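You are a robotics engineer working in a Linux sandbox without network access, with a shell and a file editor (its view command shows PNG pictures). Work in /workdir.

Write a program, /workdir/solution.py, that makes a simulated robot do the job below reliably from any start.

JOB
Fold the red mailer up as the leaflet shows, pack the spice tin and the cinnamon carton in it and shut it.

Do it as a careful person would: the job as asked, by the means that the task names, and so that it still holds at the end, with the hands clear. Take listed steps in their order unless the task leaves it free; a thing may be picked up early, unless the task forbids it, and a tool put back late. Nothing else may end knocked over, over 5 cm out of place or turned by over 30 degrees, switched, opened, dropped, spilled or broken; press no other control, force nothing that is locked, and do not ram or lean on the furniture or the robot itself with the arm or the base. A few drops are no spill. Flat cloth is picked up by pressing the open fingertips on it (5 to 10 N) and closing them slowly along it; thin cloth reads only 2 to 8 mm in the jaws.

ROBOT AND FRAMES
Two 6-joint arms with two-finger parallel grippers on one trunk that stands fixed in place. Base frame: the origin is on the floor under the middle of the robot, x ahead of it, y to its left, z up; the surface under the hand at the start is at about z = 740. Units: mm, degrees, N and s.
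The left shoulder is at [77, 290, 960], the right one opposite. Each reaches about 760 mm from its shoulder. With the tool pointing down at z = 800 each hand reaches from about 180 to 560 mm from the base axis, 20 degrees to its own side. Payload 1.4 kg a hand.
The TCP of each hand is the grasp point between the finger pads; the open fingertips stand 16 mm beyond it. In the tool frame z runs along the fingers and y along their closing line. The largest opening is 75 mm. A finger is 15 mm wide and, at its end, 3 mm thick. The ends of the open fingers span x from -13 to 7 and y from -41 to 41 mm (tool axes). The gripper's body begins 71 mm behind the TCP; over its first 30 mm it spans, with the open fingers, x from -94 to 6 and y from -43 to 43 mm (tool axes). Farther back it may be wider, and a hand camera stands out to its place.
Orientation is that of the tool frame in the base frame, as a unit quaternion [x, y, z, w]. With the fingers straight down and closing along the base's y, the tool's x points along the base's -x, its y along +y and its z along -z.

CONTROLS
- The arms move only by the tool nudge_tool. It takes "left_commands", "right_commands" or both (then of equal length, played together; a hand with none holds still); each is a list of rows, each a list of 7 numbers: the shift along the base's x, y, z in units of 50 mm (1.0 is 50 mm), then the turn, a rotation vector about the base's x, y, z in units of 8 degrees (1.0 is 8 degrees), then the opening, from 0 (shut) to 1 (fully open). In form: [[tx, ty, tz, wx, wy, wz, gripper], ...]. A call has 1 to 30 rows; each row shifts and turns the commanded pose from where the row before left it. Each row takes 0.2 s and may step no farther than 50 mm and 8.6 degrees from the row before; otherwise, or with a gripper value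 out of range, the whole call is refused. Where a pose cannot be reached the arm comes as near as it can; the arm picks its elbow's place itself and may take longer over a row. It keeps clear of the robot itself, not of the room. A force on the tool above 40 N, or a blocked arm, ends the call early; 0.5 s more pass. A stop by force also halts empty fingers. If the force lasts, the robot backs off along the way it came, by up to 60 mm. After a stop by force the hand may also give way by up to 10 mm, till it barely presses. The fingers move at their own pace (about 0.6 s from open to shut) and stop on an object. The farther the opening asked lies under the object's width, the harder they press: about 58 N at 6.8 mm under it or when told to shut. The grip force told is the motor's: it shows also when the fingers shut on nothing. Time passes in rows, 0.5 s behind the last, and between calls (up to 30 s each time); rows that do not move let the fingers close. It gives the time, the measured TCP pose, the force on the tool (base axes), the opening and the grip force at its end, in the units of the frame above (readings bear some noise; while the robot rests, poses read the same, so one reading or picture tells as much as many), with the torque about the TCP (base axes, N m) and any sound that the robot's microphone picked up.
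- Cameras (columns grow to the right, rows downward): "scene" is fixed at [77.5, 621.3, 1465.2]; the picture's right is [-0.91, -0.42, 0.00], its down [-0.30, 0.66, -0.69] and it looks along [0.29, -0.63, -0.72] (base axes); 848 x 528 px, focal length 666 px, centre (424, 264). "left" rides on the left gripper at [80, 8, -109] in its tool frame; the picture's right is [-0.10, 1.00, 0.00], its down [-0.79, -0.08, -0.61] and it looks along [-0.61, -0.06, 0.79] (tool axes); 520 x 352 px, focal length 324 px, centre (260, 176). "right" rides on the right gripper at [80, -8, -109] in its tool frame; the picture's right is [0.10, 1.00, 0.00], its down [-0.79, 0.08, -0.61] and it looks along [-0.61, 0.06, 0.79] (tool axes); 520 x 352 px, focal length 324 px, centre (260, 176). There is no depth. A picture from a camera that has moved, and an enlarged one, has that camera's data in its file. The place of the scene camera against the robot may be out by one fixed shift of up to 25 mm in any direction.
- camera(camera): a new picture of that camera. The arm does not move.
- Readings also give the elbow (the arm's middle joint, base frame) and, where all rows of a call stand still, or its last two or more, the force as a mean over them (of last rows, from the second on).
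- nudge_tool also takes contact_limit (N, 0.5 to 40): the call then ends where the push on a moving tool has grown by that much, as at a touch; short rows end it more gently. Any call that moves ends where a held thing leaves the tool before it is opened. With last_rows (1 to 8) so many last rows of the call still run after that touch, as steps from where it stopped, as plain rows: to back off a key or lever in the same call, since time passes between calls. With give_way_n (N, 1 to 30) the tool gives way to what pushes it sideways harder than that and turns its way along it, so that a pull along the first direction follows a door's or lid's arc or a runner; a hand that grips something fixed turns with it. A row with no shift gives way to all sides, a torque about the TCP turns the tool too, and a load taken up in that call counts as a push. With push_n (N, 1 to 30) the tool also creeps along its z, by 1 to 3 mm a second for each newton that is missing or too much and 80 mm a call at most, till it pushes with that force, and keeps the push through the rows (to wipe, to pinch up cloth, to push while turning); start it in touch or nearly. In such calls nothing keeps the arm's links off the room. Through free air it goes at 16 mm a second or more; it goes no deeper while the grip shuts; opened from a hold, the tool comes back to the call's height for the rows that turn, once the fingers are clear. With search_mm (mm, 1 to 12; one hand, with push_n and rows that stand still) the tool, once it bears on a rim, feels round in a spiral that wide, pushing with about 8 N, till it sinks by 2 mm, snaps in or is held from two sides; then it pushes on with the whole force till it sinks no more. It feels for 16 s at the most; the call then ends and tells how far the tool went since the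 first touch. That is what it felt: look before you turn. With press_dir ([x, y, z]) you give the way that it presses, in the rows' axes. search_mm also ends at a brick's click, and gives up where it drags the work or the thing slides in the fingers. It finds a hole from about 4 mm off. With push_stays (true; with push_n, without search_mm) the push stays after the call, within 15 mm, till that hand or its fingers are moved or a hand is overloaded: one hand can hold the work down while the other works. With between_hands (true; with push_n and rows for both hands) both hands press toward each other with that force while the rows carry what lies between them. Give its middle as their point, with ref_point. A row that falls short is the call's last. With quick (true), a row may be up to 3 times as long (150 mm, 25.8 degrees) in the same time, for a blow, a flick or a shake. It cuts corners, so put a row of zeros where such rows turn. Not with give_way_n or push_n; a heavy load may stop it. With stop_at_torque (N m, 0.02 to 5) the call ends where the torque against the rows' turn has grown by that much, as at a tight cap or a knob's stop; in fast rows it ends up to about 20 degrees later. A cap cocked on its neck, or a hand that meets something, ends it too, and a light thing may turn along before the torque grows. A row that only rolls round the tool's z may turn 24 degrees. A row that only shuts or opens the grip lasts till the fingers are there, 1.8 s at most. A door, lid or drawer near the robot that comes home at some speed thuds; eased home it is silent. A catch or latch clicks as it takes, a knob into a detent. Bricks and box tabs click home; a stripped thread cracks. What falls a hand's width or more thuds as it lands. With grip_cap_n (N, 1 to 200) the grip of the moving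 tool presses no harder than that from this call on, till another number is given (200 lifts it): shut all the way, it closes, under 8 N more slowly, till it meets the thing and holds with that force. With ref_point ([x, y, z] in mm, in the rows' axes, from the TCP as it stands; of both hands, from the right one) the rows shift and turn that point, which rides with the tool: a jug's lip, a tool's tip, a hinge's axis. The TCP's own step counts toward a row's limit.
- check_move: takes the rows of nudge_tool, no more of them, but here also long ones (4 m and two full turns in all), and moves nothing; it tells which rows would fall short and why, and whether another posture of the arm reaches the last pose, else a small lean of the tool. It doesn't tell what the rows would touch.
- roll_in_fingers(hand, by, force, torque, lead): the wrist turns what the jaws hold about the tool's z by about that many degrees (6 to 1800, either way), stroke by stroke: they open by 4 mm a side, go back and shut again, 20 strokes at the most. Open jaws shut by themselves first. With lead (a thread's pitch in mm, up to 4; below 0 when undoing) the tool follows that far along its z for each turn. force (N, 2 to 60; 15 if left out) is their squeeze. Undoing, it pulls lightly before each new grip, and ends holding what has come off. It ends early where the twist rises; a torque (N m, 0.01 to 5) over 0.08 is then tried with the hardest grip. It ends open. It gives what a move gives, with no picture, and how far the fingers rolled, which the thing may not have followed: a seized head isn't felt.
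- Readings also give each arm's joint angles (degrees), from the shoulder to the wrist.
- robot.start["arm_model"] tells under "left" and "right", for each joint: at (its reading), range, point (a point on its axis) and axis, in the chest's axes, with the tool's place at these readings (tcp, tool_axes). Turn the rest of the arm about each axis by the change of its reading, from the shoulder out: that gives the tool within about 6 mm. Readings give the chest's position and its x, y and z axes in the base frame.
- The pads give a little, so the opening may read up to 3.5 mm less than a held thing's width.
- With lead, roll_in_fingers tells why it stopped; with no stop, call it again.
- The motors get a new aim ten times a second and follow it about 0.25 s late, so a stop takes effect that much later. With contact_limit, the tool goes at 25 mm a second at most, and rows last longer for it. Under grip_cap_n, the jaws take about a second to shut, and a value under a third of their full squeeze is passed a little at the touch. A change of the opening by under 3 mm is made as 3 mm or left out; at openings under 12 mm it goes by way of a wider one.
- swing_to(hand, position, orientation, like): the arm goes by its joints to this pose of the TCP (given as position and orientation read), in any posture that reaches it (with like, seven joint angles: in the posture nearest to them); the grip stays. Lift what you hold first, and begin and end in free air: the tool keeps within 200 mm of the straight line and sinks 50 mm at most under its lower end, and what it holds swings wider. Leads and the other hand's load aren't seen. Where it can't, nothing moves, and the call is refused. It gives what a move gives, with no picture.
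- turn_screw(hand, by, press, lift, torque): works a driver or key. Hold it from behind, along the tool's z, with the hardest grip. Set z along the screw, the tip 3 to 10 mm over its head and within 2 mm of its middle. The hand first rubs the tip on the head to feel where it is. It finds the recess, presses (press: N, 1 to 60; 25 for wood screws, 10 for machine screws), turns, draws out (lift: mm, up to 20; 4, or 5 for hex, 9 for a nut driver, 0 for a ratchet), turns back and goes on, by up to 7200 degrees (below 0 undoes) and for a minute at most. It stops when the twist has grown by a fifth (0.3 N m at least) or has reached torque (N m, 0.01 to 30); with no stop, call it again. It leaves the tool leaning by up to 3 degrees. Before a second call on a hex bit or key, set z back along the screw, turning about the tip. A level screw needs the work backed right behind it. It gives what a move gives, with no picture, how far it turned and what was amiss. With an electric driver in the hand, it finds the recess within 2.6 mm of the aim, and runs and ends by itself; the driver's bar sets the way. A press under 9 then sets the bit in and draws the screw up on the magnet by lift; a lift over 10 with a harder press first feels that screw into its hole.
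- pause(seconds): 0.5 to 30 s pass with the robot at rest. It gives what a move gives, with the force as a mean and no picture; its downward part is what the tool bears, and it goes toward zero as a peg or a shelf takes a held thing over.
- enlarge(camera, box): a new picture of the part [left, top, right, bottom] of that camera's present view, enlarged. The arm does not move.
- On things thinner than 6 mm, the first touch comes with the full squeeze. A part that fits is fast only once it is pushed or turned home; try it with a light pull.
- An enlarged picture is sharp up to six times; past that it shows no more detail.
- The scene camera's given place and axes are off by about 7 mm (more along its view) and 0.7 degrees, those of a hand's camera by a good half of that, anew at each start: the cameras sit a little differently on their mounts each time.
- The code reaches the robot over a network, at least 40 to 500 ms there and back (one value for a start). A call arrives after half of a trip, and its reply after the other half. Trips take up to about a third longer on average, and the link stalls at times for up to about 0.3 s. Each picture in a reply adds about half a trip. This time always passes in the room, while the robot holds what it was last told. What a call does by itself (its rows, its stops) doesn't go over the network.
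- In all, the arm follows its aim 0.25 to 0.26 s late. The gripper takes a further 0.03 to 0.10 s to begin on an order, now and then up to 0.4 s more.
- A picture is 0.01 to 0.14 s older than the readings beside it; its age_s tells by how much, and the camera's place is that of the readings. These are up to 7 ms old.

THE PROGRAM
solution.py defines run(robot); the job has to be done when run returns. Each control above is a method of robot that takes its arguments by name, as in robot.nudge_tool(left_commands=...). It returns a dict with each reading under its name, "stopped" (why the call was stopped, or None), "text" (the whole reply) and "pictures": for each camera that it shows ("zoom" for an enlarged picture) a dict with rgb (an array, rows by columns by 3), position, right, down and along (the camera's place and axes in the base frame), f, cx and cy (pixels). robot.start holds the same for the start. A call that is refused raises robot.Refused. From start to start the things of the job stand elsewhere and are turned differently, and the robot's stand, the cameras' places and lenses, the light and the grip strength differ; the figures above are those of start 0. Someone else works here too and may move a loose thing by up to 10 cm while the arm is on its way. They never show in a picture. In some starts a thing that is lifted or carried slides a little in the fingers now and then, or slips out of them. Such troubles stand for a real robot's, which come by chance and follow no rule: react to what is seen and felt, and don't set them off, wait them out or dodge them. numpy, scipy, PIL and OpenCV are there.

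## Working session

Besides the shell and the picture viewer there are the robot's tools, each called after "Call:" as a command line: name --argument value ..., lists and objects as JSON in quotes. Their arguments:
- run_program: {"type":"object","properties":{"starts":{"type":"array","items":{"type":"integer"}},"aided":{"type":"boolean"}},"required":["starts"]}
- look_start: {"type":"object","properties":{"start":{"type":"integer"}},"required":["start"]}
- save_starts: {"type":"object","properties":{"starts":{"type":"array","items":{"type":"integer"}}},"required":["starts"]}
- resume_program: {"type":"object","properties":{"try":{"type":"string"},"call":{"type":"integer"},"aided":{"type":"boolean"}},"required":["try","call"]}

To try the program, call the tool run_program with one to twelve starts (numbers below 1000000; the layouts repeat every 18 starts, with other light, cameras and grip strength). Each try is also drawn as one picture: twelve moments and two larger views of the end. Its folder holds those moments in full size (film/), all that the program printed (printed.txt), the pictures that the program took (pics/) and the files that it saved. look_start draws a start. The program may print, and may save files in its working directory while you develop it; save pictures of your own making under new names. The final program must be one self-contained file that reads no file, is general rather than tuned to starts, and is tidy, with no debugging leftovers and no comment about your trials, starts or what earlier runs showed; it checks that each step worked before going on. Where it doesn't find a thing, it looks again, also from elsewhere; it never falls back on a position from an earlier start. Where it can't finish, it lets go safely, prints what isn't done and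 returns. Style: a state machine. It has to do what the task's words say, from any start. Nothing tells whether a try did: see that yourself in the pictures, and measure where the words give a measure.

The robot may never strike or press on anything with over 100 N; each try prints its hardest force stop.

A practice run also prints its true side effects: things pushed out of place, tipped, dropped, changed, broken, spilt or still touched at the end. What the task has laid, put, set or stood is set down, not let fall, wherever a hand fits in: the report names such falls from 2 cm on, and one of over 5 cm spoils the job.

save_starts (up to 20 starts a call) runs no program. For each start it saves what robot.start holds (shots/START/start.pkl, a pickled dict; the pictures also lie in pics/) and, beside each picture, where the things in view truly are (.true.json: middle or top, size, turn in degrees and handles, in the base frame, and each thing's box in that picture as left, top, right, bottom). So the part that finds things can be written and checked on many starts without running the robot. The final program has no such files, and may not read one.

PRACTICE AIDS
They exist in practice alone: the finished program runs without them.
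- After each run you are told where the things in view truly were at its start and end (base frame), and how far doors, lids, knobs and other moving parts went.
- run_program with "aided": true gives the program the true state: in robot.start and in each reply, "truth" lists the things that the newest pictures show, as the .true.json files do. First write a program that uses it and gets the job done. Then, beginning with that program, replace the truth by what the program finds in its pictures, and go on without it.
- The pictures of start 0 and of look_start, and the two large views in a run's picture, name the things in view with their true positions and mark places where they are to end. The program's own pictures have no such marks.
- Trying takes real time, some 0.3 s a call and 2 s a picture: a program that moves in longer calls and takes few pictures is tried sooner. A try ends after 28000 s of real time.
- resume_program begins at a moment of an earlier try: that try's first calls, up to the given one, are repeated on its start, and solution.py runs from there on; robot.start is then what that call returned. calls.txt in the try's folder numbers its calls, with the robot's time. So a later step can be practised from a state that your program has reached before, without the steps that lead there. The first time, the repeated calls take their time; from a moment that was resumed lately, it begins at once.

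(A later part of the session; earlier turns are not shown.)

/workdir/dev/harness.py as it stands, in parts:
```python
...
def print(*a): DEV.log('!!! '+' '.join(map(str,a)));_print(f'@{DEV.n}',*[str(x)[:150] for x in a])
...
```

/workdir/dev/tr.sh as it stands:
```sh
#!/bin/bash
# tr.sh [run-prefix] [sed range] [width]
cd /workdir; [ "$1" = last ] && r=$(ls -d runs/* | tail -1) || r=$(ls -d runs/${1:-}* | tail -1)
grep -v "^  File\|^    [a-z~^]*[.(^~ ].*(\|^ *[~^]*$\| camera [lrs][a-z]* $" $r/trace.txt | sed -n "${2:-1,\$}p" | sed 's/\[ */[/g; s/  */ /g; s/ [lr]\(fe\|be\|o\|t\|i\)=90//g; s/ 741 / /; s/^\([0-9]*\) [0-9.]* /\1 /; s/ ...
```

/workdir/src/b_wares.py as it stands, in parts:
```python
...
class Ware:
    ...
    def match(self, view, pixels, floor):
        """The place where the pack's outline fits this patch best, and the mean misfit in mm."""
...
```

Call:
run_program --starts '[1,3,4,8,13,16]' --aided true

```text
start 1: the program ran to its end; ended at 589 s after 290 calls; force stops 0; side effects: none; picture: runs/066_start1/film.png
truly, at the start (base frame, mm): red mailer middle [302.0, -53.0, 741.0], turned -106.0 degrees; spice tin middle [483.0, 158.0, 750.0], turned -15.0 degrees; red mailer inside top [306.0, -55.0, 743.0], turned -106.0 degrees; cinnamon carton middle [423.0, -343.0, 750.0], turned -88.0 degrees; red mailer right inner wall middle [246.0, -248.0, 741.0], turned to 0.0 degrees (shut 90.0, open 0.0); red mailer left inner wall middle [358.0, 141.0, 741.0], turned to 0.0 degrees (shut 90.0, open 0.0); red mailer right wall top middle [256.0, -214.0, 741.0], turned to 0.0 degrees (shut 90.0, open 0.0); red mailer left wall top middle [349.0, 107.0, 741.0], turned to 0.0 degrees (shut 90.0, open 0.0); red mailer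 left front ear middle [249.0, 88.0, 741.0], turned to -0.0 degrees (shut 90.0, open 0.0); red mailer right outer wall middle [266.0, -179.0, 741.0], turned to -0.0 degrees (shut 90.0, open 0.0); red mailer right back ear middle [355.0, -195.0, 741.0], turned to 0.0 degrees (shut 90.0, open 0.0); red mailer left outer wall middle [339.0, 72.0, 741.0], turned to -0.0 degrees (shut 90.0, open 0.0); red mailer right lid wing middle [446.0, -211.0, 741.0], turned to 0.0 degrees (shut 90.0, open 0.0)
truly, at the end (base frame, mm): red mailer middle [411.0, -15.0, 741.0], turned -96.0 degrees; spice tin middle [392.0, -3.0, 753.0], turned -99.0 degrees; red mailer inside top [415.0, -16.0, 743.0], turned -96.0 degrees; cinnamon carton middle [442.0, -23.0, 753.0], turned -96.0 degrees; red mailer tuck flap middle [397.0, -14.0, 921.0], turned to 50.6 degrees (shut 90.0, open 0.0); red mailer right lid wing middle [416.0, -101.0, 851.0], turned to 94.8 degrees (shut 90.0, open 0.0); red mailer left lid wing middle [433.0, 68.0, 851.0], turned to 94.8 degrees (shut 90.0, open 0.0); red mailer right wall top middle [402.0, -110.0, 807.0], turned to 82.1 degrees (shut 90.0, open 0.0); red mailer lid middle [447.0, -19.0, 860.0], turned to 21.1 degrees (shut 90.0, open 0.0); red mailer left wall top middle [420.0, 80.0, 807.0], turned to 83.8 degrees (shut 90.0, open 0.0); red mailer right inner wall middle [402.0, -106.0, 775.0], turned to 97.2 degrees (shut 90.0, open 0.0); red mailer right outer wall middle [401.0, -113.0, 774.0], turned to 89.6 degrees (shut 90.0, open 0.0); red mailer left outer wall middle [421.0, 83.0, 774.0], turned to 89.6 degrees (shut 90.0, open 0.0); red mailer left inner wall middle [420.0, 76.0, 775.0], turned to 95.5 degrees (shut 90.0, open 0.0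); red mailer front wall middle [352.0, -9.0, 774.0], turned to 89.7 degrees (shut 90.0, open 0.0); red mailer back wall middle [469.0, -21.0, 774.0], turned to 91.2 degrees (shut 90.0, open 0.0)
truly, parts that move: red mailer right inner wall turns from 90 (shut) to 0 (open) degrees: 0 at the start, -0.2 to 108.6 on the way, 97.2 at the end; red mailer left inner wall turns from 90 (shut) to 0 (open) degrees: 0 at the start, 0 to 107.1 on the way, 95.5 at the end; red mailer right wall top turns from 90 (shut) to 0 (open) degrees: 0 at the start, -0.1 to 98 on the way, 82.1 at the end; red mailer left wall top turns from 90 (shut) to 0 (open) degrees: 0 at the start, -0.6 to 97.9 on the way, 83.8 at the end; red mailer left front ear turns from 90 (shut) to 0 (open) degrees: -0 at the start, -0 to 156.1 on the way, 89.5 at the end; red mailer right outer wall turns from 90 (shut) to 0 (open) degrees: -0 at the start, -0 to 90.4 on the way, 89.6 at the end; red mailer right back ear turns from 90 (shut) to 0 (open) degrees: 0 at the start, -32.4 to 153.7 on the way, 89.5 at the end; red mailer left outer wall turns from 90 (shut) to 0 (open) degrees: -0 at the start, -0 to 90.4 on the way, 89.6 at the end
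@272 Could not tuck the flap in: the left hand cannot reach [420. -13. 980.]
@278 Could not tuck the flap in: the left hand cannot reach [425. -15. 981.]
@284 Could not tuck the flap in: the left hand cannot reach [425. -15. 981.]
again {'pack_tight': 2, 'tuck_in': 4}

start 3: the program ran to its end; ended at 312 s after 150 calls; force stops 1, the hardest at 43 N; side effects: none; picture: runs/066_start3/film.png
truly, at the start (base frame, mm): red mailer middle [373.0, 64.0, 741.0], turned -92.0 degrees; spice tin middle [556.0, 281.0, 750.0], turned -125.0 degrees; red mailer inside top [377.0, 64.0, 743.0], turned -92.0 degrees; cinnamon carton middle [507.0, -249.0, 750.0], turned 164.0 degrees; red mailer left wall top middle [381.0, 231.0, 741.0], turned to 0.0 degrees (shut 90.0, open 0.0); red mailer left outer wall middle [379.0, 195.0, 741.0], turned to -0.0 degrees (shut 90.0, open 0.0); red mailer left inner wall middle [382.0, 266.0, 741.0], turned to 0.0 degrees (shut 90.0, open 0.0); red mailer left front ear middle [289.0, 189.0, 741.0], turned to -0.0 degrees (shut 90.0, open 0.0); red mailer left back ear middle [469.0, 181.0, 741.0], turned to 0.0 degrees (shut 90.0, open 0.0); red mailer right front ear middle [278.0, -53.0, 741.0], turned to -0.0 degrees (shut 90.0, open 0.0); red mailer front wall middle [282.0, 68.0, 741.0], turned to 0.0 degrees (shut 90.0, open 0.0); red mailer right wall top middle [366.0, -103.0, 741.0], turned to 0.0 degrees (shut 90.0, open 0.0); red mailer right outer wall middle [368.0, -67.0, 741.0], turned to -0.0 degrees (shut 90.0, open 0.0); red mailer right inner wall middle [365.0, -138.0, 741.0], turned to 0.0 degrees (shut 90.0, open 0.0); red mailer back wall middle [465.0, 60.0, 741.0], turned to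 -0.0 degrees (shut 90.0, open 0.0); red mailer left lid wing middle [560.0, 167.0, 741.0], turned to 0.0 degrees (shut 90.0, open 0.0)
truly, at the end (base frame, mm): red mailer middle [402.0, 3.0, 741.0], turned -91.0 degrees; spice tin middle [557.0, 281.0, 750.0], turned -124.0 degrees; red mailer inside top [406.0, 3.0, 743.0], turned -91.0 degrees; cinnamon carton middle [499.0, -331.0, 750.0], turned 165.0 degrees; red mailer right lid wing middle [488.0, -109.0, 861.0], turned to 1.1 degrees (shut 90.0, open 0.0); red mailer left lid wing middle [491.0, 113.0, 861.0], turned to 1.0 degrees (shut 90.0, open 0.0); red mailer tuck flap middle [511.0, 2.0, 944.0], turned to 0.1 degrees (shut 90.0, open 0.0); red mailer lid middle [490.0, 2.0, 860.0], turned to -0.6 degrees (shut 90.0, open 0.0); red mailer right front ear middle [310.0, -117.0, 742.0], turned to -0.0 degrees (shut 90.0, open 0.0); red mailer right back ear middle [474.0, -118.0, 770.0], turned to -15.5 degrees (shut 90.0, open 0.0); red mailer right outer wall middle [400.0, -128.0, 742.0], turned to 0.2 degrees (shut 90.0, open 0.0); red mailer right wall top middle [400.0, -164.0, 742.0], turned to -0.3 degrees (shut 90.0, open 0.0); red mailer left front ear middle [313.0, 125.0, 742.0], turned to 0.2 degrees (shut 90.0, open 0.0); red mailer right inner wall middle [400.0, -199.0, 742.0], turned to 0.4 degrees (shut 90.0, open 0.0); red mailer left outer wall middle [403.0, 134.0, 742.0], turned to 0.0 degrees (shut 90.0, open 0.0); red mailer left back ear middle [474.0, 123.0, 771.0], turned to -11.1 degrees (shut 90.0, open 0.0)
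truly, parts that move: red mailer left wall top turns from 90 (shut) to 0 (open) degrees: 0 at the start, 0 to 0.1 on the way, -0 at the end; red mailer left outer wall turns from 90 (shut) to 0 (open) degrees: -0 at the start, -0.1 to 0.3 on the way, 0 at the end; red mailer left inner wall turns from 90 (shut) to 0 (open) degrees: 0 at the start, 0 to 0.1 on the way, 0 at the end; red mailer left front ear turns from 90 (shut) to 0 (open) degrees: -0 at the start, -0 to 0.2 on the way, 0.2 at the end; red mailer left back ear turns from 90 (shut) to 0 (open) degrees: 0 at the start, -31.5 to 0.3 on the way, -11.1 at the end; red mailer right front ear turns from 90 (shut) to 0 (open) degrees: -0 at the start, -0 to 1.4 on the way, -0 at the end; red mailer front wall turns from 90 (shut) to 0 (open) degrees: 0 at the start, 0 to 0.4 on the way, 0 at the end; red mailer right wall top turns from 90 (shut) to 0 (open) degrees: 0 at the start, -0.6 to 0 on the way, -0.3 at the end
@125 Could not raise the front wall: the front does not come off the table
@142 Could not raise the front wall: a move ended early: stopped in row 10 (right hand): the force on the tool passed its limit at 43 N (the readings are f
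again {'prise_wing': 2, 'centre': 2, 'raise_front': 4}

start 4: the program ran to its end; ended at 305 s after 155 calls; force stops 0; side effects: none; picture: runs/066_start4/film.png
truly, at the start (base frame, mm): red mailer middle [432.0, 31.0, 741.0], turned -79.0 degrees; spice tin middle [591.0, 270.0, 750.0], turned 146.0 degrees; red mailer inside top [436.0, 32.0, 743.0], turned -79.0 degrees; cinnamon carton middle [561.0, -371.0, 750.0], turned 145.0 degrees; red mailer left inner wall middle [394.0, 229.0, 741.0], turned to 0.0 degrees (shut 90.0, open 0.0); red mailer left wall top middle [401.0, 195.0, 741.0], turned to 0.0 degrees (shut 90.0, open 0.0); red mailer left outer wall middle [407.0, 159.0, 741.0], turned to -0.0 degrees (shut 90.0, open 0.0); red mailer right inner wall middle [471.0, -168.0, 741.0], turned to 0.0 degrees (shut 90.0, open 0.0); red mailer left front ear middle [321.0, 133.0, 741.0], turned to -0.0 degrees (shut 90.0, open 0.0)
truly, at the end (base frame, mm): red mailer middle [335.0, 65.0, 741.0], turned -90.0 degrees; spice tin middle [594.0, 264.0, 750.0], turned 147.0 degrees; red mailer inside top [339.0, 65.0, 743.0], turned -90.0 degrees; cinnamon carton middle [561.0, -371.0, 750.0], turned 145.0 degrees; red mailer tuck flap middle [439.0, 65.0, 945.0], turned to 0.2 degrees (shut 90.0, open 0.0); red mailer left lid wing middle [421.0, 176.0, 862.0], turned to 1.2 degrees (shut 90.0, open 0.0); red mailer lid middle [421.0, 65.0, 861.0], turned to 0.2 degrees (shut 90.0, open 0.0); red mailer right lid wing middle [420.0, -46.0, 862.0], turned to 0.8 degrees (shut 90.0, open 0.0); red mailer left back ear middle [404.0, 186.0, 771.0], turned to -7.0 degrees (shut 90.0, open 0.0); red mailer right back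 ear middle [388.0, -53.0, 775.0], turned to 29.1 degrees (shut 90.0, open 0.0); red mailer left front ear middle [261.0, 187.0, 768.0], turned to 0.0 degrees (shut 90.0, open 0.0); red mailer right front ear middle [283.0, -29.0, 782.0], turned to 90.8 degrees (shut 90.0, open 0.0); red mailer back wall middle [401.0, 65.0, 773.0], turned to 77.5 degrees (shut 90.0, open 0.0); red mailer front wall middle [260.0, 65.0, 769.0], turned to 59.1 degrees (shut 90.0, open 0.0); red mailer right inner wall middle [335.0, -137.0, 742.0], turned to 0.3 degrees (shut 90.0, open 0.0); red mailer right wall top middle [335.0, -102.0, 742.0], turned to 0.2 degrees (shut 90.0, open 0.0)
truly, parts that move: red mailer left inner wall turns from 90 (shut) to 0 (open) degrees: 0 at the start, -0.1 to 0 on the way, -0 at the end; red mailer left wall top turns from 90 (shut) to 0 (open) degrees: 0 at the start, -0.3 to 0 on the way, -0 at the end; red mailer left outer wall turns from 90 (shut) to 0 (open) degrees: -0 at the start, -0 to 0.2 on the way, 0 at the end; red mailer right inner wall turns from 90 (shut) to 0 (open) degrees: 0 at the start, 0 to 0.8 on the way, 0.3 at the end; red mailer left front ear turns from 90 (shut) to 0 (open) degrees: -0 at the start, -0 to -0 on the way, 0 at the end; red mailer right front ear turns from 90 (shut) to 0 (open) degrees: -0 at the start, -0 to 157.3 on the way, 90.8 at the end; red mailer right wall top turns from 90 (shut) to 0 (open) degrees: 0 at the start, -0.7 to 0.2 on the way, 0.2 at the end; red mailer right outer wall turns from 90 (shut) to 0 (open) degrees: -0 at the start, -0.1 to 0.7 on the way, 0 at the end
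@122 Could not fold the right ears in: the right back ear does not give
@138 Could not fold the right ears in: the left hand falls short: row 1 (row 1: the arm would meet the robot's body; short by 24.0 mm and 7.0 degrees)
@148 Could not fold the right ears in: the left hand falls short: row 1 (row 1: the arm would meet the robot's body; short by 26.0 mm and 2.0 degrees)
again {'prise_wing': 3, 'right_ears': 4}

start 8: the program ran to its end; ended at 681 s after 309 calls; force stops 0; side effects: none; picture: runs/066_start8/film.png
truly, at the start (base frame, mm): red mailer middle [352.0, -23.0, 741.0], turned -55.0 degrees; spice tin middle [304.0, 250.0, 750.0], turned -39.0 degrees; red mailer inside top [355.0, -21.0, 743.0], turned -55.0 degrees; cinnamon carton middle [360.0, -345.0, 750.0], turned -44.0 degrees; red mailer right front ear middle [348.0, -174.0, 741.0], turned to -0.0 degrees (shut 90.0, open 0.0); red mailer front wall middle [277.0, -75.0, 741.0], turned to 0.0 degrees (shut 90.0, open 0.0); red mailer right outer wall middle [427.0, -130.0, 741.0], turned to -0.0 degrees (shut 90.0, open 0.0); red mailer right wall top middle [448.0, -159.0, 741.0], turned to 0.0 degrees (shut 90.0, open 0.0); red mailer left outer wall middle [277.0, 84.0, 741.0], turned to -0.0 degrees (shut 90.0, open 0.0); red mailer left wall top middle [256.0, 114.0, 741.0], turned to 0.0 degrees (shut 90.0, open 0.0); red mailer left inner wall middle [236.0, 143.0, 741.0], turned to 0.0 degrees (shut 90.0, open 0.0); red mailer left front ear middle [209.0, 25.0, 741.0], turned to -0.0 degrees (shut 90.0, open 0.0); red mailer right inner wall middle [468.0, -188.0, 741.0], turned to 0.0 degrees (shut 90.0, open 0.0); red mailer left back ear middle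 [356.0, 128.0, 741.0], turned to 0.0 degrees (shut 90.0, open 0.0); red mailer right back ear middle [496.0, -70.0, 741.0], turned to 0.0 degrees (shut 90.0, open 0.0); red mailer back wall middle [427.0, 30.0, 741.0], turned to -0.0 degrees (shut 90.0, open 0.0)
truly, at the end (base frame, mm): red mailer middle [406.0, -3.0, 741.0], turned -88.0 degrees; spice tin middle [382.0, -4.0, 753.0], turned -84.0 degrees; red mailer inside top [410.0, -3.0, 743.0], turned -88.0 degrees; cinnamon carton middle [438.0, 6.0, 753.0], turned 92.0 degrees; red mailer right lid wing middle [446.0, -89.0, 865.0], turned to 88.5 degrees (shut 90.0, open 0.0); red mailer left lid wing middle [459.0, 110.0, 865.0], turned to 8.3 degrees (shut 90.0, open 0.0); red mailer tuck flap middle [453.0, -1.0, 946.0], turned to 34.0 degrees (shut 90.0, open 0.0); red mailer right wall top middle [410.0, -98.0, 807.0], turned to 81.2 degrees (shut 90.0, open 0.0); red mailer lid middle [467.0, -1.0, 864.0], turned to -1.2 degrees (shut 90.0, open 0.0); red mailer left inner wall middle [402.0, 115.0, 804.0], turned to 62.0 degrees (shut 90.0, open 0.0); red mailer left wall top middle [401.0, 144.0, 788.0], turned to 52.4 degrees (shut 90.0, open 0.0); red mailer right inner wall middle [410.0, -94.0, 776.0], turned to 98.1 degrees (shut 90.0, open 0.0); red mailer right back ear middle [443.0, -97.0, 773.0], turned to 89.5 degrees (shut 90.0, open 0.0); red mailer right front ear middle [377.0, -99.0, 773.0], turned to 89.5 degrees (shut 90.0, open 0.0); red mailer left back ear middle [436.0, 95.0, 773.0], turned to 86.2 degrees (shut 90.0, open 0.0); red mailer left outer wall middle [402.0, 120.0, 763.0], turned to 41.1 degrees (shut 90.0, open 0.0)
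truly, parts that move: red mailer right front ear turns from 90 (shut) to 0 (open) degrees: -0 at the start, -6.4 to 159.7 on the way, 89.5 at the end; red mailer front wall turns from 90 (shut) to 0 (open) degrees: 0 at the start, 0 to 103.1 on the way, 89.9 at the end; red mailer right outer wall turns from 90 (shut) to 0 (open) degrees: -0 at the start, -0.3 to 90.5 on the way, 89.6 at the end; red mailer right wall top turns from 90 (shut) to 0 (open) degrees: 0 at the start, -0.8 to 96.2 on the way, 81.2 at the end; red mailer left outer wall turns from 90 (shut) to 0 (open) degrees: -0 at the start, -0 to 90.4 on the way, 41.1 at the end; red mailer left wall top turns from 90 (shut) to 0 (open) degrees: 0 at the start, -0.2 to 97.6 on the way, 52.4 at the end; red mailer left inner wall turns from 90 (shut) to 0 (open) degrees: 0 at the start, -0.3 to 109.4 on the way, 62 at the end; red mailer left front ear turns from 90 (shut) to 0 (open) degrees: -0 at the start, -0 to 161.5 on the way, 85.9 at the end
@198 Could not pack the cinnamon carton: the mailer is not where it should be
again {'left_ears': 2, 'pack_carton': 3, 'pack_tight': 2, 'left_wing': 4}

start 13: the program ran to its end; ended at 46 s after 36 calls; force stops 0; side effects: none; picture: runs/066_start13/film.png
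truly, at the start (base frame, mm): red mailer middle [464.0, 43.0, 741.0], turned -102.0 degrees; spice tin middle [569.0, 368.0, 750.0], turned 35.0 degrees; red mailer inside top [468.0, 42.0, 743.0], turned -102.0 degrees; cinnamon carton middle [623.0, -241.0, 750.0], turned -68.0 degrees; red mailer right inner wall middle [423.0, -155.0, 741.0], turned to 0.0 degrees (shut 90.0, open 0.0); red mailer left inner wall middle [506.0, 241.0, 741.0], turned to 0.0 degrees (shut 90.0, open 0.0); red mailer right wall top middle [430.0, -120.0, 741.0], turned to 0.0 degrees (shut 90.0, open 0.0); red mailer left front ear middle [401.0, 180.0, 741.0], turned to -0.0 degrees (shut 90.0, open 0.0)
truly, at the end (base frame, mm): red mailer middle [367.0, 40.0, 742.0], turned -101.0 degrees; spice tin middle [569.0, 368.0, 750.0], turned 35.0 degrees; red mailer inside top [371.0, 39.0, 743.0], turned -101.0 degrees; cinnamon carton middle [623.0, -241.0, 750.0], turned -68.0 degrees; red mailer right inner wall middle [328.0, -158.0, 742.0], turned to 0.0 degrees (shut 90.0, open 0.0); red mailer right wall top middle [335.0, -124.0, 742.0], turned to 0.0 degrees (shut 90.0, open 0.0); red mailer left inner wall middle [406.0, 239.0, 742.0], turned to 0.0 degrees (shut 90.0, open 0.0); red mailer left wall top middle [399.0, 204.0, 742.0], turned to -0.0 degrees (shut 90.0, open 0.0); red mailer right outer wall middle [342.0, -88.0, 742.0], turned to 0.0 degrees (shut 90.0, open 0.0); red mailer left outer wall middle [392.0, 169.0, 742.0], turned to 0.0 degrees (shut 90.0, open 0.0); red mailer right front ear middle [256.0, -61.0, 742.0], turned to 0.0 degrees (shut 90.0, open 0.0); red mailer right back ear middle [433.0, -96.0, 742.0], turned to 0.0 degrees (shut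 90.0, open 0.0); red mailer left front ear middle [302.0, 176.0, 742.0], turned to 0.0 degrees (shut 90.0, open 0.0); red mailer left back ear middle [479.0, 142.0, 742.0], turned to 0.0 degrees (shut 90.0, open 0.0); red mailer right lid wing middle [525.0, -104.0, 742.0], turned to 0.2 degrees (shut 90.0, open 0.0); red mailer left lid wing middle [567.0, 114.0, 742.0], turned to 0.3 degrees (shut 90.0, open 0.0)
truly, parts that move: red mailer right inner wall turns from 90 (shut) to 0 (open) degrees: 0 at the start, 0 to 0 on the way, 0 at the end; red mailer left inner wall turns from 90 (shut) to 0 (open) degrees: 0 at the start, 0 to 0 on the way, 0 at the end; red mailer right wall top turns from 90 (shut) to 0 (open) degrees: 0 at the start, 0 to 0 on the way, 0 at the end; red mailer left front ear turns from 90 (shut) to 0 (open) degrees: -0 at the start, -0 to -0 on the way, 0 at the end; red mailer front wall turns from 90 (shut) to 0 (open) degrees: 0 at the start, 0 to 0.1 on the way, 0.1 at the end; red mailer right front ear turns from 90 (shut) to 0 (open) degrees: -0 at the start, -0 to -0 on the way, 0 at the end; red mailer right outer wall turns from 90 (shut) to 0 (open) degrees: -0 at the start, -0 to -0 on the way, 0 at the end; red mailer left outer wall turns from 90 (shut) to 0 (open) degrees: -0 at the start, -0 to -0 on the way, 0 at the end
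again {'prise_wing': 4}

start 16: the program ran to its end; ended at 202 s after 117 calls; force stops 0; side effects: none; picture: runs/066_start16/film.png
truly, at the start (base frame, mm): red mailer middle [279.0, 127.0, 741.0], turned -56.0 degrees; spice tin middle [430.0, 529.0, 750.0], turned -48.0 degrees; red mailer inside top [282.0, 129.0, 743.0], turned -56.0 degrees; cinnamon carton middle [241.0, -218.0, 750.0], turned -167.0 degrees; red mailer left lid wing middle [368.0, 320.0, 741.0], turned to 0.0 degrees (shut 90.0, open 0.0); red mailer left back ear middle [286.0, 277.0, 741.0], turned to 0.0 degrees (shut 90.0, open 0.0); red mailer left inner wall middle [166.0, 294.0, 741.0], turned to 0.0 degrees (shut 90.0, open 0.0); red mailer left wall top middle [186.0, 265.0, 741.0], turned to 0.0 degrees (shut 90.0, open 0.0); red mailer left outer wall middle [206.0, 235.0, 741.0], turned to -0.0 degrees (shut 90.0, open 0.0); red mailer lid middle [430.0, 228.0, 741.0], turned to -0.0 degrees (shut 90.0, open 0.0); red mailer back wall middle [355.0, 178.0, 741.0], turned to -0.0 degrees (shut 90.0, open 0.0); red mailer tuck flap middle [501.0, 276.0, 741.0], turned to -0.0 degrees (shut 90.0, open 0.0); red mailer left front ear middle [137.0, 177.0, 741.0], turned to -0.0 degrees (shut 90.0, open 0.0); red mailer right lid wing middle [492.0, 136.0, 741.0], turned to 0.0 degrees (shut 90.0, open 0.0); red mailer front wall middle [203.0, 76.0, 741.0], turned to 0.0 degrees (shut 90.0, open 0.0); red mailer right back ear middle [422.0, 76.0, 741.0], turned to 0.0 degrees (shut 90.0, open 0.0)
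truly, at the end (base frame, mm): red mailer middle [284.0, 119.0, 742.0], turned -59.0 degrees; spice tin middle [430.0, 529.0, 750.0], turned -48.0 degrees; red mailer inside top [288.0, 121.0, 743.0], turned -59.0 degrees; cinnamon carton middle [241.0, -218.0, 750.0], turned -167.0 degrees; red mailer lid middle [420.0, 201.0, 813.0], turned to 0.4 degrees (shut 90.0, open 0.0); red mailer tuck flap middle [479.0, 237.0, 864.0], turned to 0.2 degrees (shut 90.0, open 0.0); red mailer right lid wing middle [477.0, 106.0, 814.0], turned to 0.1 degrees (shut 90.0, open 0.0); red mailer left lid wing middle [359.0, 292.0, 821.0], turned to 21.5 degrees (shut 90.0, open 0.0); red mailer back wall middle [357.0, 163.0, 761.0], turned to 35.8 degrees (shut 90.0, open 0.0); red mailer right back ear middle [419.0, 59.0, 760.0], turned to 0.0 degrees (shut 90.0, open 0.0); red mailer left back ear middle [294.0, 267.0, 760.0], turned to 0.2 degrees (shut 90.0, open 0.0); red mailer right inner wall middle [389.0, -54.0, 742.0], turned to 0.0 degrees (shut 90.0, open 0.0); red mailer right wall top middle [370.0, -24.0, 742.0], turned to -0.0 degrees (shut 90.0, open 0.0); red mailer right outer wall middle [352.0, 7.0, 742.0], turned to 0.0 degrees (shut 90.0, open 0.0); red mailer right front ear middle [270.0, -31.0, 742.0], turned to 0.1 degrees (shut 90.0, open 0.0); red mailer front wall middle [206.0, 72.0, 742.0], turned to 0.0 degrees (shut 90.0, open 0.0)
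truly, parts that move: red mailer left lid wing turns from 90 (shut) to 0 (open) degrees: 0 at the start, 0 to 47.7 on the way, 21.5 at the end; red mailer left back ear turns from 90 (shut) to 0 (open) degrees: 0 at the start, 0 to 0.2 on the way, 0.2 at the end; red mailer left inner wall turns from 90 (shut) to 0 (open) degrees: 0 at the start, 0 to 0 on the way, 0 at the end; red mailer left wall top turns from 90 (shut) to 0 (open) degrees: 0 at the start, 0 to 0 on the way, 0 at the end; red mailer left outer wall turns from 90 (shut) to 0 (open) degrees: -0 at the start, -0 to -0 on the way, 0 at the end; red mailer lid turns from 90 (shut) to 0 (open) degrees: -0 at the start, -0 to 7.6 on the way, 0.4 at the end; red mailer back wall turns from 90 (shut) to 0 (open) degrees: -0 at the start, -0 to 82.6 on the way, 35.8 at the end; red mailer tuck flap turns from 90 (shut) to 0 (open) degrees: -0 at the start, -0 to 0.2 on the way, 0.2 at the end
@31 Could not prise the blank off the table: the mailer is not where it should be
@91 Could not stand the back wall up: the left hand falls short: row 1 (row 1: the arm would meet the robot's body; short by 17.0 mm and 8.0 degrees)
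@101 Could not stand the back wall up: the left hand falls short: row 6 (row 6: the arm would meet the robot's body; short by 25.0 mm and 4.0 degrees)
@110 Could not stand the back wall up: the left hand falls short: row 6 (row 6: the arm would meet the robot's body; short by 28.0 mm and 5.0 degrees)
again {'clear_way': 2, 'prise_wing': 2, 'stand_back': 4}
```

```bash
cd /workdir; ls runs | tail -8; dev/tr.sh 066_start3 '1,$' 175 | awk '/--- lean_back/{f=1} f' | head -90
```

```text
064_start0
065_start0
066_start1
066_start13
066_start16
066_start3
066_start4
066_start8
--- lean_back @79
 165.4 take_wing l:[39 150 169] lag[2 -1 1] F[-4 0 -1] w75 r:[-22 -186 2] lag[2 1 4] F[-2 0 14] w75 [410 3 742 1 t0] 
 168.7 take_wing l:[54 109 128] lag[2 -3 2] F[-2 1 1] w2 [410 3 742 1 t0] LLW=20
 173.8 lean_back l:[92 110 115] lag[0 -2 3] F[5 1 -1] w75 [410 3 742 1 t0] BW=77 LLW=1
 175.7 leave_wing l:[27 187 148] lag[1 0 4] F[5 0 -1] w75 [410 3 742 1 t0] 
 177.7 lean_back r:[-19 -183 66] lag[-1 -2 -1] F[0 -1 -2] w75 [410 3 742 1 t0] 
 180.0 look_over l:[-1 216 160] lag[1 -1 0] F[-5 2 -2] w0 r:[0 -214 160] lag[0 -1 0] F[-3 -3 -1] w0 [410 3 742 1 t0] 
 fit 0.96/132 [409.4 -1.6 1.4] b=78 lbe=-8 rbe=-15
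 fit 0.82/115 [408.9 -1.3 1.3] b=78 lbe=-8 rbe=-15
--- raise_front @87
 185.0 scoop_front r:[-21 -58 -1] lag[6 3 7] F[0 -1 24] w0 [410 3 1 t0] 
 186.9 prise l:[-94 57 64] lag[2 0 0] F[0 0 2] w75 [410 3 1 t0] 
 fit 1.00/104 [410. 0.5 1.2] b=78 lbe=-8 rbe=-16
 188.5 prise l:[-94 57 16] lag[1 -1 -1] F[-1 2 2] w75 [410 3 1 t0] 
 193.3 prise l:[-80 57 12] lag[-4 -1 3] F[0 -1 9] w47 [410 3 1 t0] 
 195.1 prise l:[-95 56 12] lag[5 -1 -1] F[2 -2 6] w75 [410 3 1 t0] 
 198.8 prise l:[-80 57 15] lag[-2 -1 4] F[-3 1 10] w48 [410 3 1 t0] 
 200.6 prise l:[-95 56 14] lag[6 0 -1] F[1 -1 5] w75 [410 3 1 t0] 
 202.4 prise l:[-92 59 62] lag[0 -2 2] F[5 -2 -2] w75 [410 3 1 t0] 
 fit 0.97/85 [409. -1.2 1.1] b=78 lbe=-8 rbe=-16
 204.0 prise l:[-92 56 14] lag[-1 0 1] F[0 0 3] w75 [410 3 1 t0] 
 208.8 prise l:[-84 58 12] lag[-3 -2 3] F[-1 1 8] w48 [410 3 2 t0] 
100 prise l:[-99 57 12] lag[6 -1 -1] F[2 -2 6] w75 [410 3 2 t0] 
101 prise l:[-82 58 15] lag[-2 -2 4] F[-2 2 10] w46 [410 3 2 t0] 
102 prise l:[-99 57 15] lag[7 -1 -2] F[4 -2 6] w75 [410 3 2 t0] 
103 prise l:[-92 56 63] lag[-1 0 1] F[3 -2 0] w75 [410 3 2 t0] 
 fit 1.00/100 [409.2 0.1 1.1] b=78 lbe=-8 rbe=-16
105 prise l:[-94 58 14] lag[2 -1 1] F[0 0 2] w75 [410 3 2 t0] 
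106 prise l:[-81 57 12] lag[-3 -2 4] F[0 0 9] w46 [410 3 2 t0] 
107 prise l:[-95 57 11] lag[5 -2 -1] F[1 -1 6] w74 [410 3 2 t0] 
108 prise l:[-79 55 15] lag[-2 0 4] F[-1 0 8] w45 [410 3 2 t0] 
109 prise l:[-95 54 14] lag[5 1 -1] F[3 -1 6] w75 [410 4 2 t0] 
110 prise l:[-94 57 62] lag[2 -1 2] F[4 -3 -1] w75 [410 4 2 t0] 
 fit 1.00/97 [409.7 0.1 1.2] b=77 lbe=-8 rbe=-16
112 prise l:[-93 56 16] lag[0 0 -1] F[0 -1 3] w75 [410 4 2 t0] 
113 prise l:[-82 58 12] lag[-3 -2 3] F[1 0 9] w47 [409 4 2 t0] 
114 prise l:[-96 57 11] lag[5 0 -1] F[2 -1 6] w75 [410 4 2 t0] 
115 prise l:[-80 57 15] lag[-3 0 5] F[-3 0 9] w47 [409 4 2 t0] 
116 prise l:[-95 56 14] lag[4 1 0] F[3 -1 7] w74 [409 4 2 t0] 
117 prise l:[-93 58 64] lag[1 -2 0] F[4 -3 -1] w75 [409 4 2 t0] 
 fit 1.00/101 [410. 0.8 1.3] b=77 lbe=-8 rbe=-16
119 prise l:[-94 57 16] lag[2 -1 -1] F[-1 2 2] w75 [409 4 2 t0] 
120 prise l:[-81 58 11] lag[-3 -2 4] F[0 -2 9] w46 [409 4 2 t0] 
121 prise l:[-95 55 12] lag[5 0 -1] F[2 -1 7] w75 [409 4 2 t0] 
122 prise l:[-80 56 15] lag[-1 -1 4] F[-5 1 10] w46 [409 4 2 t0] 
123 prise l:[-97 55 14] lag[7 0 -1] F[2 -1 4] w75 [409 4 2 t0] 
124 prise l:[-92 57 63] lag[0 -1 1] F[3 -2 -2] w75 [409 4 2 t0] 
 fit 1.00/97 [409.2 0.5 1.2] b=77 lbe=-8 rbe=-16
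!!! Could not raise the front wall: the front does not come off the table
126 let_go l:[-92 58 63] lag[0 0 0] F[3 -2 0] w75 [409 4 2 t0] 
127 let_go l:[-93 82 219] lag[1 0 0] F[-1 0 -2] w75 [409 4 2 t0] 
128 let_go r:[-22 -58 0] lag[2 0 0] F[-1 -2 23] w11 [412 4 2 t0] 
129 let_go r:[-80 -150 87] lag[60 47 56] F[0 1 -2] w12 [391 -37 2 t0] 
130 overview l:[-70 141 246] lag[1 -1 -2] F[-4 2 -2] w75 r:[-134 -179 182] lag[59 40 62] F[1 1 -1] w75 [391 -37 2 t0] 
 fit 0.99/140 [394.1 -38.7 2. ] b=75 lbe=-8 rbe=-16
 fit 0.94/164 [392.4 -41.4 1.7] b=75 lbe=-9 rbe=-16
 fit 0.89/197 [392.8 -41.1 1.7] b=76 lbe=-9 rbe=-16
--- raise_front @133
--- centre @133
134 take_wing l:[98 153 168] lag[2 1 -4] F[-9 1 -1] w75 r:[-107 -245 114] lag[57 45 56] F[1 0 0] w75 [391 -37 2 t0] 
135 take_wing l:[89 108 129] lag[2 0 -3] F[3 0 1] w2 [390 -37 742 2 t0] 
136 centre l:[90 109 146] lag[1 -1 -1] F[-6 -1 -1] w2 r:[-103 -249 113] lag[53 49 57] F[-1 -1 1] w75 [404 4 753 0 t5] BW=72 lid=-1
137 centre l:[89 108 129] lag[1 0 -2] F[-5 0 -1] w2 [402 3 742 0 t0] BW=77
138 leave_wing l:[40 183 164] lag[-1 1 0] F[8 1 1] w74 [402 3 0 t0] 
139 look_over l:[-2 216 162] lag[2 -1 -2] F[2 0 0] w0 r:[-54 -263 104] lag[54 48 56] F[-3 -1 0] w0 [402 3 0 t0] 
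 fit 0.88/123 [401.7 -1.3 -0.4] b=76 lbe=-9 rbe=-16
 fit 0.83/65 [401.2 -1.7 -0.5] b=76 lbe=-9 rbe=-16
--- raise_front @141
142 scoop_front r:[-78 -106 4] lag[0 0 0] F[-2 -1 6] w0 <stopped:stopped in row 10 (right hand): the force on the tool passed its limit at 4> <stops so far:1, the hardest at 4
!!! Could not raise the front wall: a move ended early: stopped in row 10 (right hand): the force on the tool passed its limit at 43 N (the readings are from after the stop); 
143 let_go l:[0 217 162] lag[0 0 0] F[-1 0 1] w12 <stops so far:1, the hardest at 43 N> [401 3 -1 t0] 
144 let_go l:[-1 223 252] lag[1 0 -1] F[-6 0 -3] w12 <stops so far:1, the hardest at 43 N> [401 3 -1 t0] 
145 let_go r:[-84 -105 7] lag[6 0 -2] F[0 0 1] w12 <stops so far:1, the hardest at 43 N> [401 3 -1 t0] 
146 let_go r:[-58 -138 147] lag[-8 -2 7] F[0 2 -1] w12 <stops so far:1, the hardest at 43 N> [402 3 -1 t0] 
147 overview l:[-64 142 243] lag[0 -1 1] F[4 -1 1] w75 r:[-55 -138 237] lag[-7 -1 7] F[-2 -2 -2] w75 <stops so far:1, the hardest at 43 N> [402 3 -1 t0] 
 fit 0.98/171 [403.8 -1.2 -1. ] f=4 b=76 lbe=-9 rbe=-16
 fit 0.86/156 [403.5 -0.9 -0.9] f=4 b=76 lbe=-9 rbe=-16
 fit 0.97/241 [403.9 -1.1 -0.9] b=76 lbe=-9 rbe=-16
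--- raise_front @150
--- end
```

```bash
cd /workdir; for s in 1 4 8; do echo start $s; dev/tr.sh 066_start$s '1,$' 130 | awk '/--- raise_front/{f=1} /--- right_ears/{f=0} f' | head -24; done; ls runs/066_start3/pics | sed -n 30,50p | tr '\n' ' '
```

```text
start 1
start 4
--- raise_front @89
 175.5 scoop_front r:[-19 -59 0] lag[4 4 6] F[0 -4 25] w0 [424 3 0 t0] 
 177.4 prise l:[-93 56 63] lag[0 0 1] F[1 -1 1] w75 [424 3 0 t0] 
 fit 0.96/75 [429.2 -4. 0.2] b=76 lbe=-5 rbe=-9
 178.8 prise l:[-93 58 13] lag[0 -2 1] F[-1 1 2] w75 [424 3 0 t0] 
 183.1 prise l:[-79 58 12] lag[-7 -3 3] F[-4 1 12] w46 [423 4 1 t0] 
 184.7 prise l:[-94 57 12] lag[3 -2 -2] F[3 -1 8] w74 [423 4 1 t0] 
 188.8 prise l:[-79 58 16] lag[-4 -3 3] F[-3 1 11] w48 [423 4 1 t0] 
 190.4 prise l:[-95 57 15] lag[4 -3 -2] F[2 -2 7] w74 [423 4 1 t0] 
 192.1 prise l:[-92 58 62] lag[-1 -2 2] F[3 -2 0] w75 [423 4 1 t0] 
 fit 0.97/77 [428.6 -1.5 0.6] b=76 lbe=-5 rbe=-9
100 prise l:[-92 58 14] lag[0 -2 1] F[0 0 3] w75 [423 4 1 t0] 
101 prise l:[-86 59 16] lag[0 -5 0] F[-4 1 13] w66 [423 4 1 t0] FW=23
102 prise l:[-93 57 12] lag[1 -3 -2] F[3 -1 8] w74 [423 4 1 t0] FW=5
103 prise l:[-81 59 15] lag[-3 -4 4] F[-4 2 12] w48 [423 4 1 t0] FW=9
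104 prise l:[-96 57 15] lag[4 -3 -2] F[-2 1 8] w74 [423 4 1 t0] 
105 prise l:[-92 59 61] lag[-1 -2 3] F[5 -3 -2] w75 [423 4 1 t0] 
 fit 0.95/75 [428. -2.9 0.9] f=10 b=76 lbe=-5 rbe=-9
107 scoop_front l:[-13 62 77] lag[-11 -4 -7] F[-6 3 1] w75 r:[-22 -53 -4] lag[8 2 9] F[5 -4 24] w0 [427 5 -1 t0] FW=104
108 scoop_front l:[-13 62 77] lag[-11 -4 -7] F[-6 2 1] w75 r:[-22 -53 -4] lag[8 1 9] F[6 -5 24] w0 [427 5 -1 t0] 
109 scoop_front l:[-68 58 25] lag[0 0 2] F[-3 2 2] w66 r:[-16 -53 1] lag[2 1 5] F[-2 -4 23] w0 [427 5 -1 t0] FW=56
110 scoop_front r:[-17 -49 93] lag[3 -2 3] F[2 0 -3] w0 [426 5 -1 t0] 
111 raise_front l:[-68 61 18] lag[1 -3 7] F[-2 0 1] w2 [420 3 742 1 t0] FW=70
112 raise_front l:[-56 60 18] lag[3 -2 7] F[-5 2 2] w2 r:[-1 -213 161] lag[1 -2 -1] F[-5 -2 -2] w0 [420 3 1 t0] FW=104
start 8
--- raise_front @89
 179.0 scoop_front r:[-19 -57 0] lag[4 2 5] F[-1 -1 22] w0 [414 -8 2 t0] 
 180.8 prise l:[-90 54 67] lag[-2 2 -3] F[1 0 2] w75 [414 -8 2 t0] 
 fit 0.97/72 [409.2 -8.9 1.6] b=76 lbe=-11 lw=2 rbe=-13
 182.0 prise l:[-92 55 17] lag[-1 1 -2] F[0 1 2] w75 [414 -8 2 t0] 
 186.1 prise l:[-87 59 14] lag[1 -2 1] F[-4 0 12] w62 [414 -8 2 t0] FW=22
 187.7 prise l:[-96 58 12] lag[4 -1 -1] F[3 -2 5] w75 [414 -8 2 t0] FW=4
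 191.5 prise l:[-84 59 19] lag[0 -2 1] F[-3 1 11] w61 [414 -8 2 t0] FW=34
 193.2 prise l:[-95 59 14] lag[3 -2 -1] F[3 -3 4] w75 [414 -8 2 t0] FW=10
 194.8 prise l:[-94 57 65] lag[1 0 -1] F[3 -2 -1] w75 [414 -8 2 t0] 
 fit 0.93/71 [409.2 -9.6 1.6] f=10 b=76 lbe=-11 lw=2 rbe=-13
100 scoop_front l:[-18 60 77] lag[-6 -2 -7] F[-8 3 3] w75 r:[-24 -52 -4] lag[9 0 9] F[5 -3 24] w0 [416 -7 1 t0] FW=100 RFE=-6
101 scoop_front l:[-17 60 77] lag[-6 -2 -7] F[-7 3 2] w75 r:[-24 -52 -4] lag[9 0 9] F[5 -3 24] w0 [416 -7 1 t0] 
102 scoop_front l:[-68 57 27] lag[0 1 -1] F[-3 2 1] w66 r:[-18 -51 0] lag[4 0 5] F[-1 -3 23] w0 [417 -7 0 t0] FW=54 RFE=-1
103 scoop_front r:[-16 -49 95] lag[2 -3 1] F[0 0 -2] w0 [417 -7 0 t0] 
104 raise_front l:[-67 59 20] lag[-1 -1 5] F[-1 0 1] w2 [414 -9 742 2 t0] FW=70
105 raise_front l:[-53 59 22] lag[0 -1 4] F[-4 2 3] w2 r:[-1 -213 160] lag[1 -2 0] F[-7 -1 -1] w0 [414 -10 742 2 t0] FW=103
106 pause [414 -10 2 t0] 
107 raise_front l:[-61 61 20] lag[1 -3 6] F[1 -1 13] w2 [391 1 742 0 t0] FW=85
 fit 0.72/103 [386.1 1.4 0.2] f=86 b=76 lbe=-11 lw=2 rbe=-13
030_left.png 031_right.json 031_right.png 032_scene.json 032_scene.png 034_left.json 034_left.png 041_left.json 041_left.png 042_right.json 042_right.png 046_left.json 046_left.png 055_left.json 055_left.png 067_left.json 067_left.png 068_right.json 068_right.png 078_left.json 078_left.png 
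```

```bash
cd /workdir; sed -i 's#|| r=$(ls -d runs/${1:-}\* | tail -1)#|| r=$(ls -d runs/${1:-} runs/${1:-}* 2>/dev/null | head -1)#; s#s/^ \\(\[0-9\]\[0-9\]\*\\) \[0-9.\]\* /\\1 /#s/^ \\([0-9][0-9]*\\) [0-9.]* /\\1 /#' dev/tr.sh; cat > dev/tr.sh <<'E'
#!/bin/bash
# tr.sh RUN [from-call] [to-call] [width]
cd /workdir; [ "$1" = last ] && r=$(ls -d runs/* | tail -1) || r=$(ls -d runs/$1 runs/$1* 2>/dev/null | head -1)
python3 - $r ${2:-0} ${3:-9999} ${4:-170} <<'P'
import sys,re
r,a,b,w=sys.argv[1],*map(int,sys.argv[2:]);n=0
for l in open(r+'/trace.txt'):
    m=re.match(r' *(\d+) +[\d.]+ (.*)',l)
    if m: n=int(m[1]);l=f'{n} {m[2]}'
    if not a<=n<=b or re.search(r' camera \w+ *(<.*)?$',l) or l.startswith('  File'): continue
    l=re.sub(r' +',' ',re.sub(r'\[ +','[',l.strip()));l=re.sub(r' [lr](fe|be|o|t|i)=(90|89|91)','',l).replace(' 741 ',' ').replace(' t0]',']');l=re.sub(r'<stops so far[^>]*> ?','',l)
    print(l[:w])
P
E
dev/tr.sh 066_start4 113 140; echo; dev/tr.sh 066_start13 0 40
```

```text
113 pause [420 3 1]
114 raise_front l:[-62 64 18] lag[1 -6 8] F[0 0 15] w2 [380 10 742 0] FW=86
fit 0.75/101 [388. 6.2 -0.2] f=86 b=76 lbe=-5 rbe=-9
--- right_ears @115
116 fold_ears r:[-31 -74 31] lag[7 -4 0] F[0 1 -5] w0 [380 10 742 0] RFE=131
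117 fold_ears r:[-44 -64 30] lag[10 -2 1] F[3 -2 -3] w0 [380 10 742 0] RFE=157
118 pause [380 10 0]
119 fold_ears r:[-13 -186 50] lag[3 1 0] F[-1 0 -2] w0 [380 10 0] RFE=91
120 fold_ears r:[69 -87 35] lag[-25 21 -4] F[-3 -8 3] w0 [384 18 4] BW=90 RBE=55
121 pause [385 18 4]
122 fold_ears r:[12 -186 51] lag[-2 1 -1] F[-4 2 2] w0 [380 15 742 1] BW=86 RBE=29
!!! Could not fold the right ears in: the right back ear does not give
123 let_go r:[12 -186 52] lag[0 0 -1] F[-2 1 2] w12 [380 15 742 1]
124 let_go r:[-2 -243 177] lag[3 -1 3] F[0 1 -2] w12 [380 15 742 1]
125 let_go l:[-75 70 5] lag[9 -9 13] F[2 0 4] w14 [377 19 2] BW=83 FW=76
126 let_go l:[-104 123 141] lag[34 -29 28] F[0 0 -2] w14 [335 65 0] BW=78 FW=59
127 overview l:[-88 160 215] lag[37 -27 29] F[-5 1 -2] w75 r:[-51 -146 241] lag[1 -1 3] F[-2 -2 -1] w75 [335 65 0]
fit 0.06/9 [340.9 135.4 42.2] f=45 b=95 lbe=-5 rbe=-9
fit 0.01/1 [340.9 135.3 42.2] f=45 b=95 lbe=-5 rbe=-9
fit 0.06/8 [340. 134.7 42. ] f=46 b=95 lbe=-5 rbe=-9
131 overview l:[-136 171 216] lag[35 -27 28] F[5 -2 2] w75 r:[-100 -157 242] lag[1 -1 2] F[3 2 2] w75 [335 65 0]
fit 0.83/139 [341.3 63.6 -0.4] f=62 b=77 lbe=-5 rbe=-9
fit 0.80/164 [341.7 63.5 -0.3] f=62 b=77 lbe=-6 rbe=-9
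fit 0.70/132 [342.1 63.4 -0.3] f=62 b=77 lbe=-6 rbe=-9
--- right_ears @134
135 hold_front l:[-128 94 106] lag[35 -28 24] F[0 0 0] w40 <left hand out of reach, approached as far as the arm can:row 9 (row 9: the arm would meet the robot's body; sh
136 hold_front l:[-134 92 91] lag[31 -31 15] F[1 0 0] w40 <left hand out of reach, approached as far as the arm can:row 3 (row 3: the arm would meet the robot's body; sho
137 hold_front l:[-134 92 91] lag[26 -34 2] F[1 0 1] w40 <left hand out of reach, approached as far as the arm can:row 1 (row 1: the arm would meet the robot's body; shor
138 hold_front l:[-134 92 91] lag[35 -34 -15] F[2 -1 -1] w40 <left hand out of reach, approached as far as the arm can:row 1 (row 1: the arm would meet the robot's body; 
!!! Could not fold the right ears in: the left hand falls short: row 1 (row 1: the arm would meet the robot's body; short by 24.0 mm and 7.0 degrees)
139 let_go l:[-131 92 93] lag[-3 0 -1] F[1 -2 0] w52 [335 65 0]
140 let_go l:[-154 112 243] lag[0 1 2] F[1 3 -4] w52 [335 65 0]

--- survey @0
1 overview l:[336 137 243] lag[2 3 1] F[-5 3 -3] w75 r:[337 -138 244] lag[1 -2 0] F[-3 -3 -1] w75 [464 43 -12] carton[623 -241 750 -68 0] tin[569 368 750 35 0]
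4 overview l:[-44 136 243] lag[2 4 1] F[-4 2 -3] w75 r:[-43 -138 244] lag[1 -2 0] F[-3 -2 -2] w75 [464 43 -12]
fit 1.00/254 [468.1 41.4 -12.1]
fit 0.99/207 [463.8 37.4 -14. ]
fit 1.00/255 [462.4 40.2 -12.1]
--- clear_way @7
8 overview l:[-193 258 243] lag[0 -2 1] F[1 -1 -1] w75 r:[-55 -392 242] lag[1 2 2] F[3 1 0] w75 [464 43 -12]
sight cinna left None mis inf
sight cinna right [625.3 -248.6 112. ] mis 2.1 err [2.3 -7.6]
sight cinna scene [623. -245.2 115.5] mis 14.0 err [-0. -4.2]
12 close_look r:[150 -269 103] lag[-1 -1 -2] F[-9 -3 -1] w75 [464 43 -12]
sight cinna right [621.3 -246.5 111.9] mis 1.3 err [-1.7 -5.5]
14 clear_way r:[-45 -329 172] lag[-1 1 2] F[5 2 1] w75 [464 43 -12]
15 overview l:[-193 258 243] lag[1 -2 1] F[2 1 1] w75 r:[-53 -392 244] lag[-1 2 0] F[3 1 0] w75 [464 43 -12]
sight spice left [570.3 363.6 34.9] mis 1.7 err [1.3 -4.4]
sight spice right None mis inf
sight spice scene [569.4 364.6 33.9] mis 1.3 err [0.4 -3.4]
19 close_look l:[-16 287 101] lag[1 -1 -1] F[-8 -2 -2] w75 [464 43 -12]
sight spice left [569. 359. 34.1] mis 1.4 err [0. -9.]
21 clear_way l:[-160 203 173] lag[0 -1 0] F[6 0 1] w75 [464 43 -12]
--- prise_wing @21
22 prise_wing l:[-11 131 149] lag[1 -1 1] F[-5 0 -1] w75 r:[-10 -132 152] lag[0 2 -2] F[-2 -2 0] w75 [464 43 -12]
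23 draw_near l:[-53 55 67] lag[-1 -1 -2] F[6 0 -2] w0 r:[-55 -74 66] lag[1 -1 -1] F[0 -1 -1] w0 [432 42 742 -12]
24 look_over l:[-2 215 162] lag[2 0 -2] F[-7 -1 -2] w0 r:[-1 -215 159] lag[1 0 1] F[-1 0 -2] w0 [432 42 742 -12]
fit 0.99/214 [432.7 48.4 -12.1]
fit 0.99/176 [429.2 42.3 -12.4]
--- prise_wing @26
27 prise_wing l:[-11 129 148] lag[1 1 2] F[1 1 1] w0 r:[-9 -131 151] lag[-1 1 -1] F[-4 -5 -2] w0 [432 42 742 -12]
28 draw_near l:[-52 53 65] lag[-2 1 0] F[1 0 -1] w0 r:[-53 -78 63] lag[-1 3 2] F[0 0 -2] w0 [399 41 -11]
29 look_over l:[0 214 160] lag[0 1 0] F[-5 0 -1] w0 r:[0 -216 158] lag[0 1 2] F[1 1 -2] w0 [399 41 -11]
fit 1.00/213 [398.3 41.9 -11.5]
fit 0.99/174 [396.8 41.5 -11.7]
--- prise_wing @31
32 prise_wing l:[-11 129 149] lag[1 1 1] F[7 0 1] w0 r:[-11 -132 149] lag[1 2 1] F[-4 -5 -2] w0 [399 41 -11]
33 draw_near l:[-52 56 66] lag[-2 -2 -1] F[0 0 -3] w0 r:[-51 -74 63] lag[-3 -1 2] F[0 0 -2] w0 [367 40 742 -11]
34 look_over l:[0 213 163] lag[0 2 -3] F[0 1 -1] w0 r:[-2 -215 159] lag[2 0 1] F[-1 0 -2] w0 [367 40 742 -11]
fit 1.00/205 [366.1 41. -11.8]
fit 0.99/161 [365.1 40.8 -11.9]
--- prise_wing @36
--- end
```

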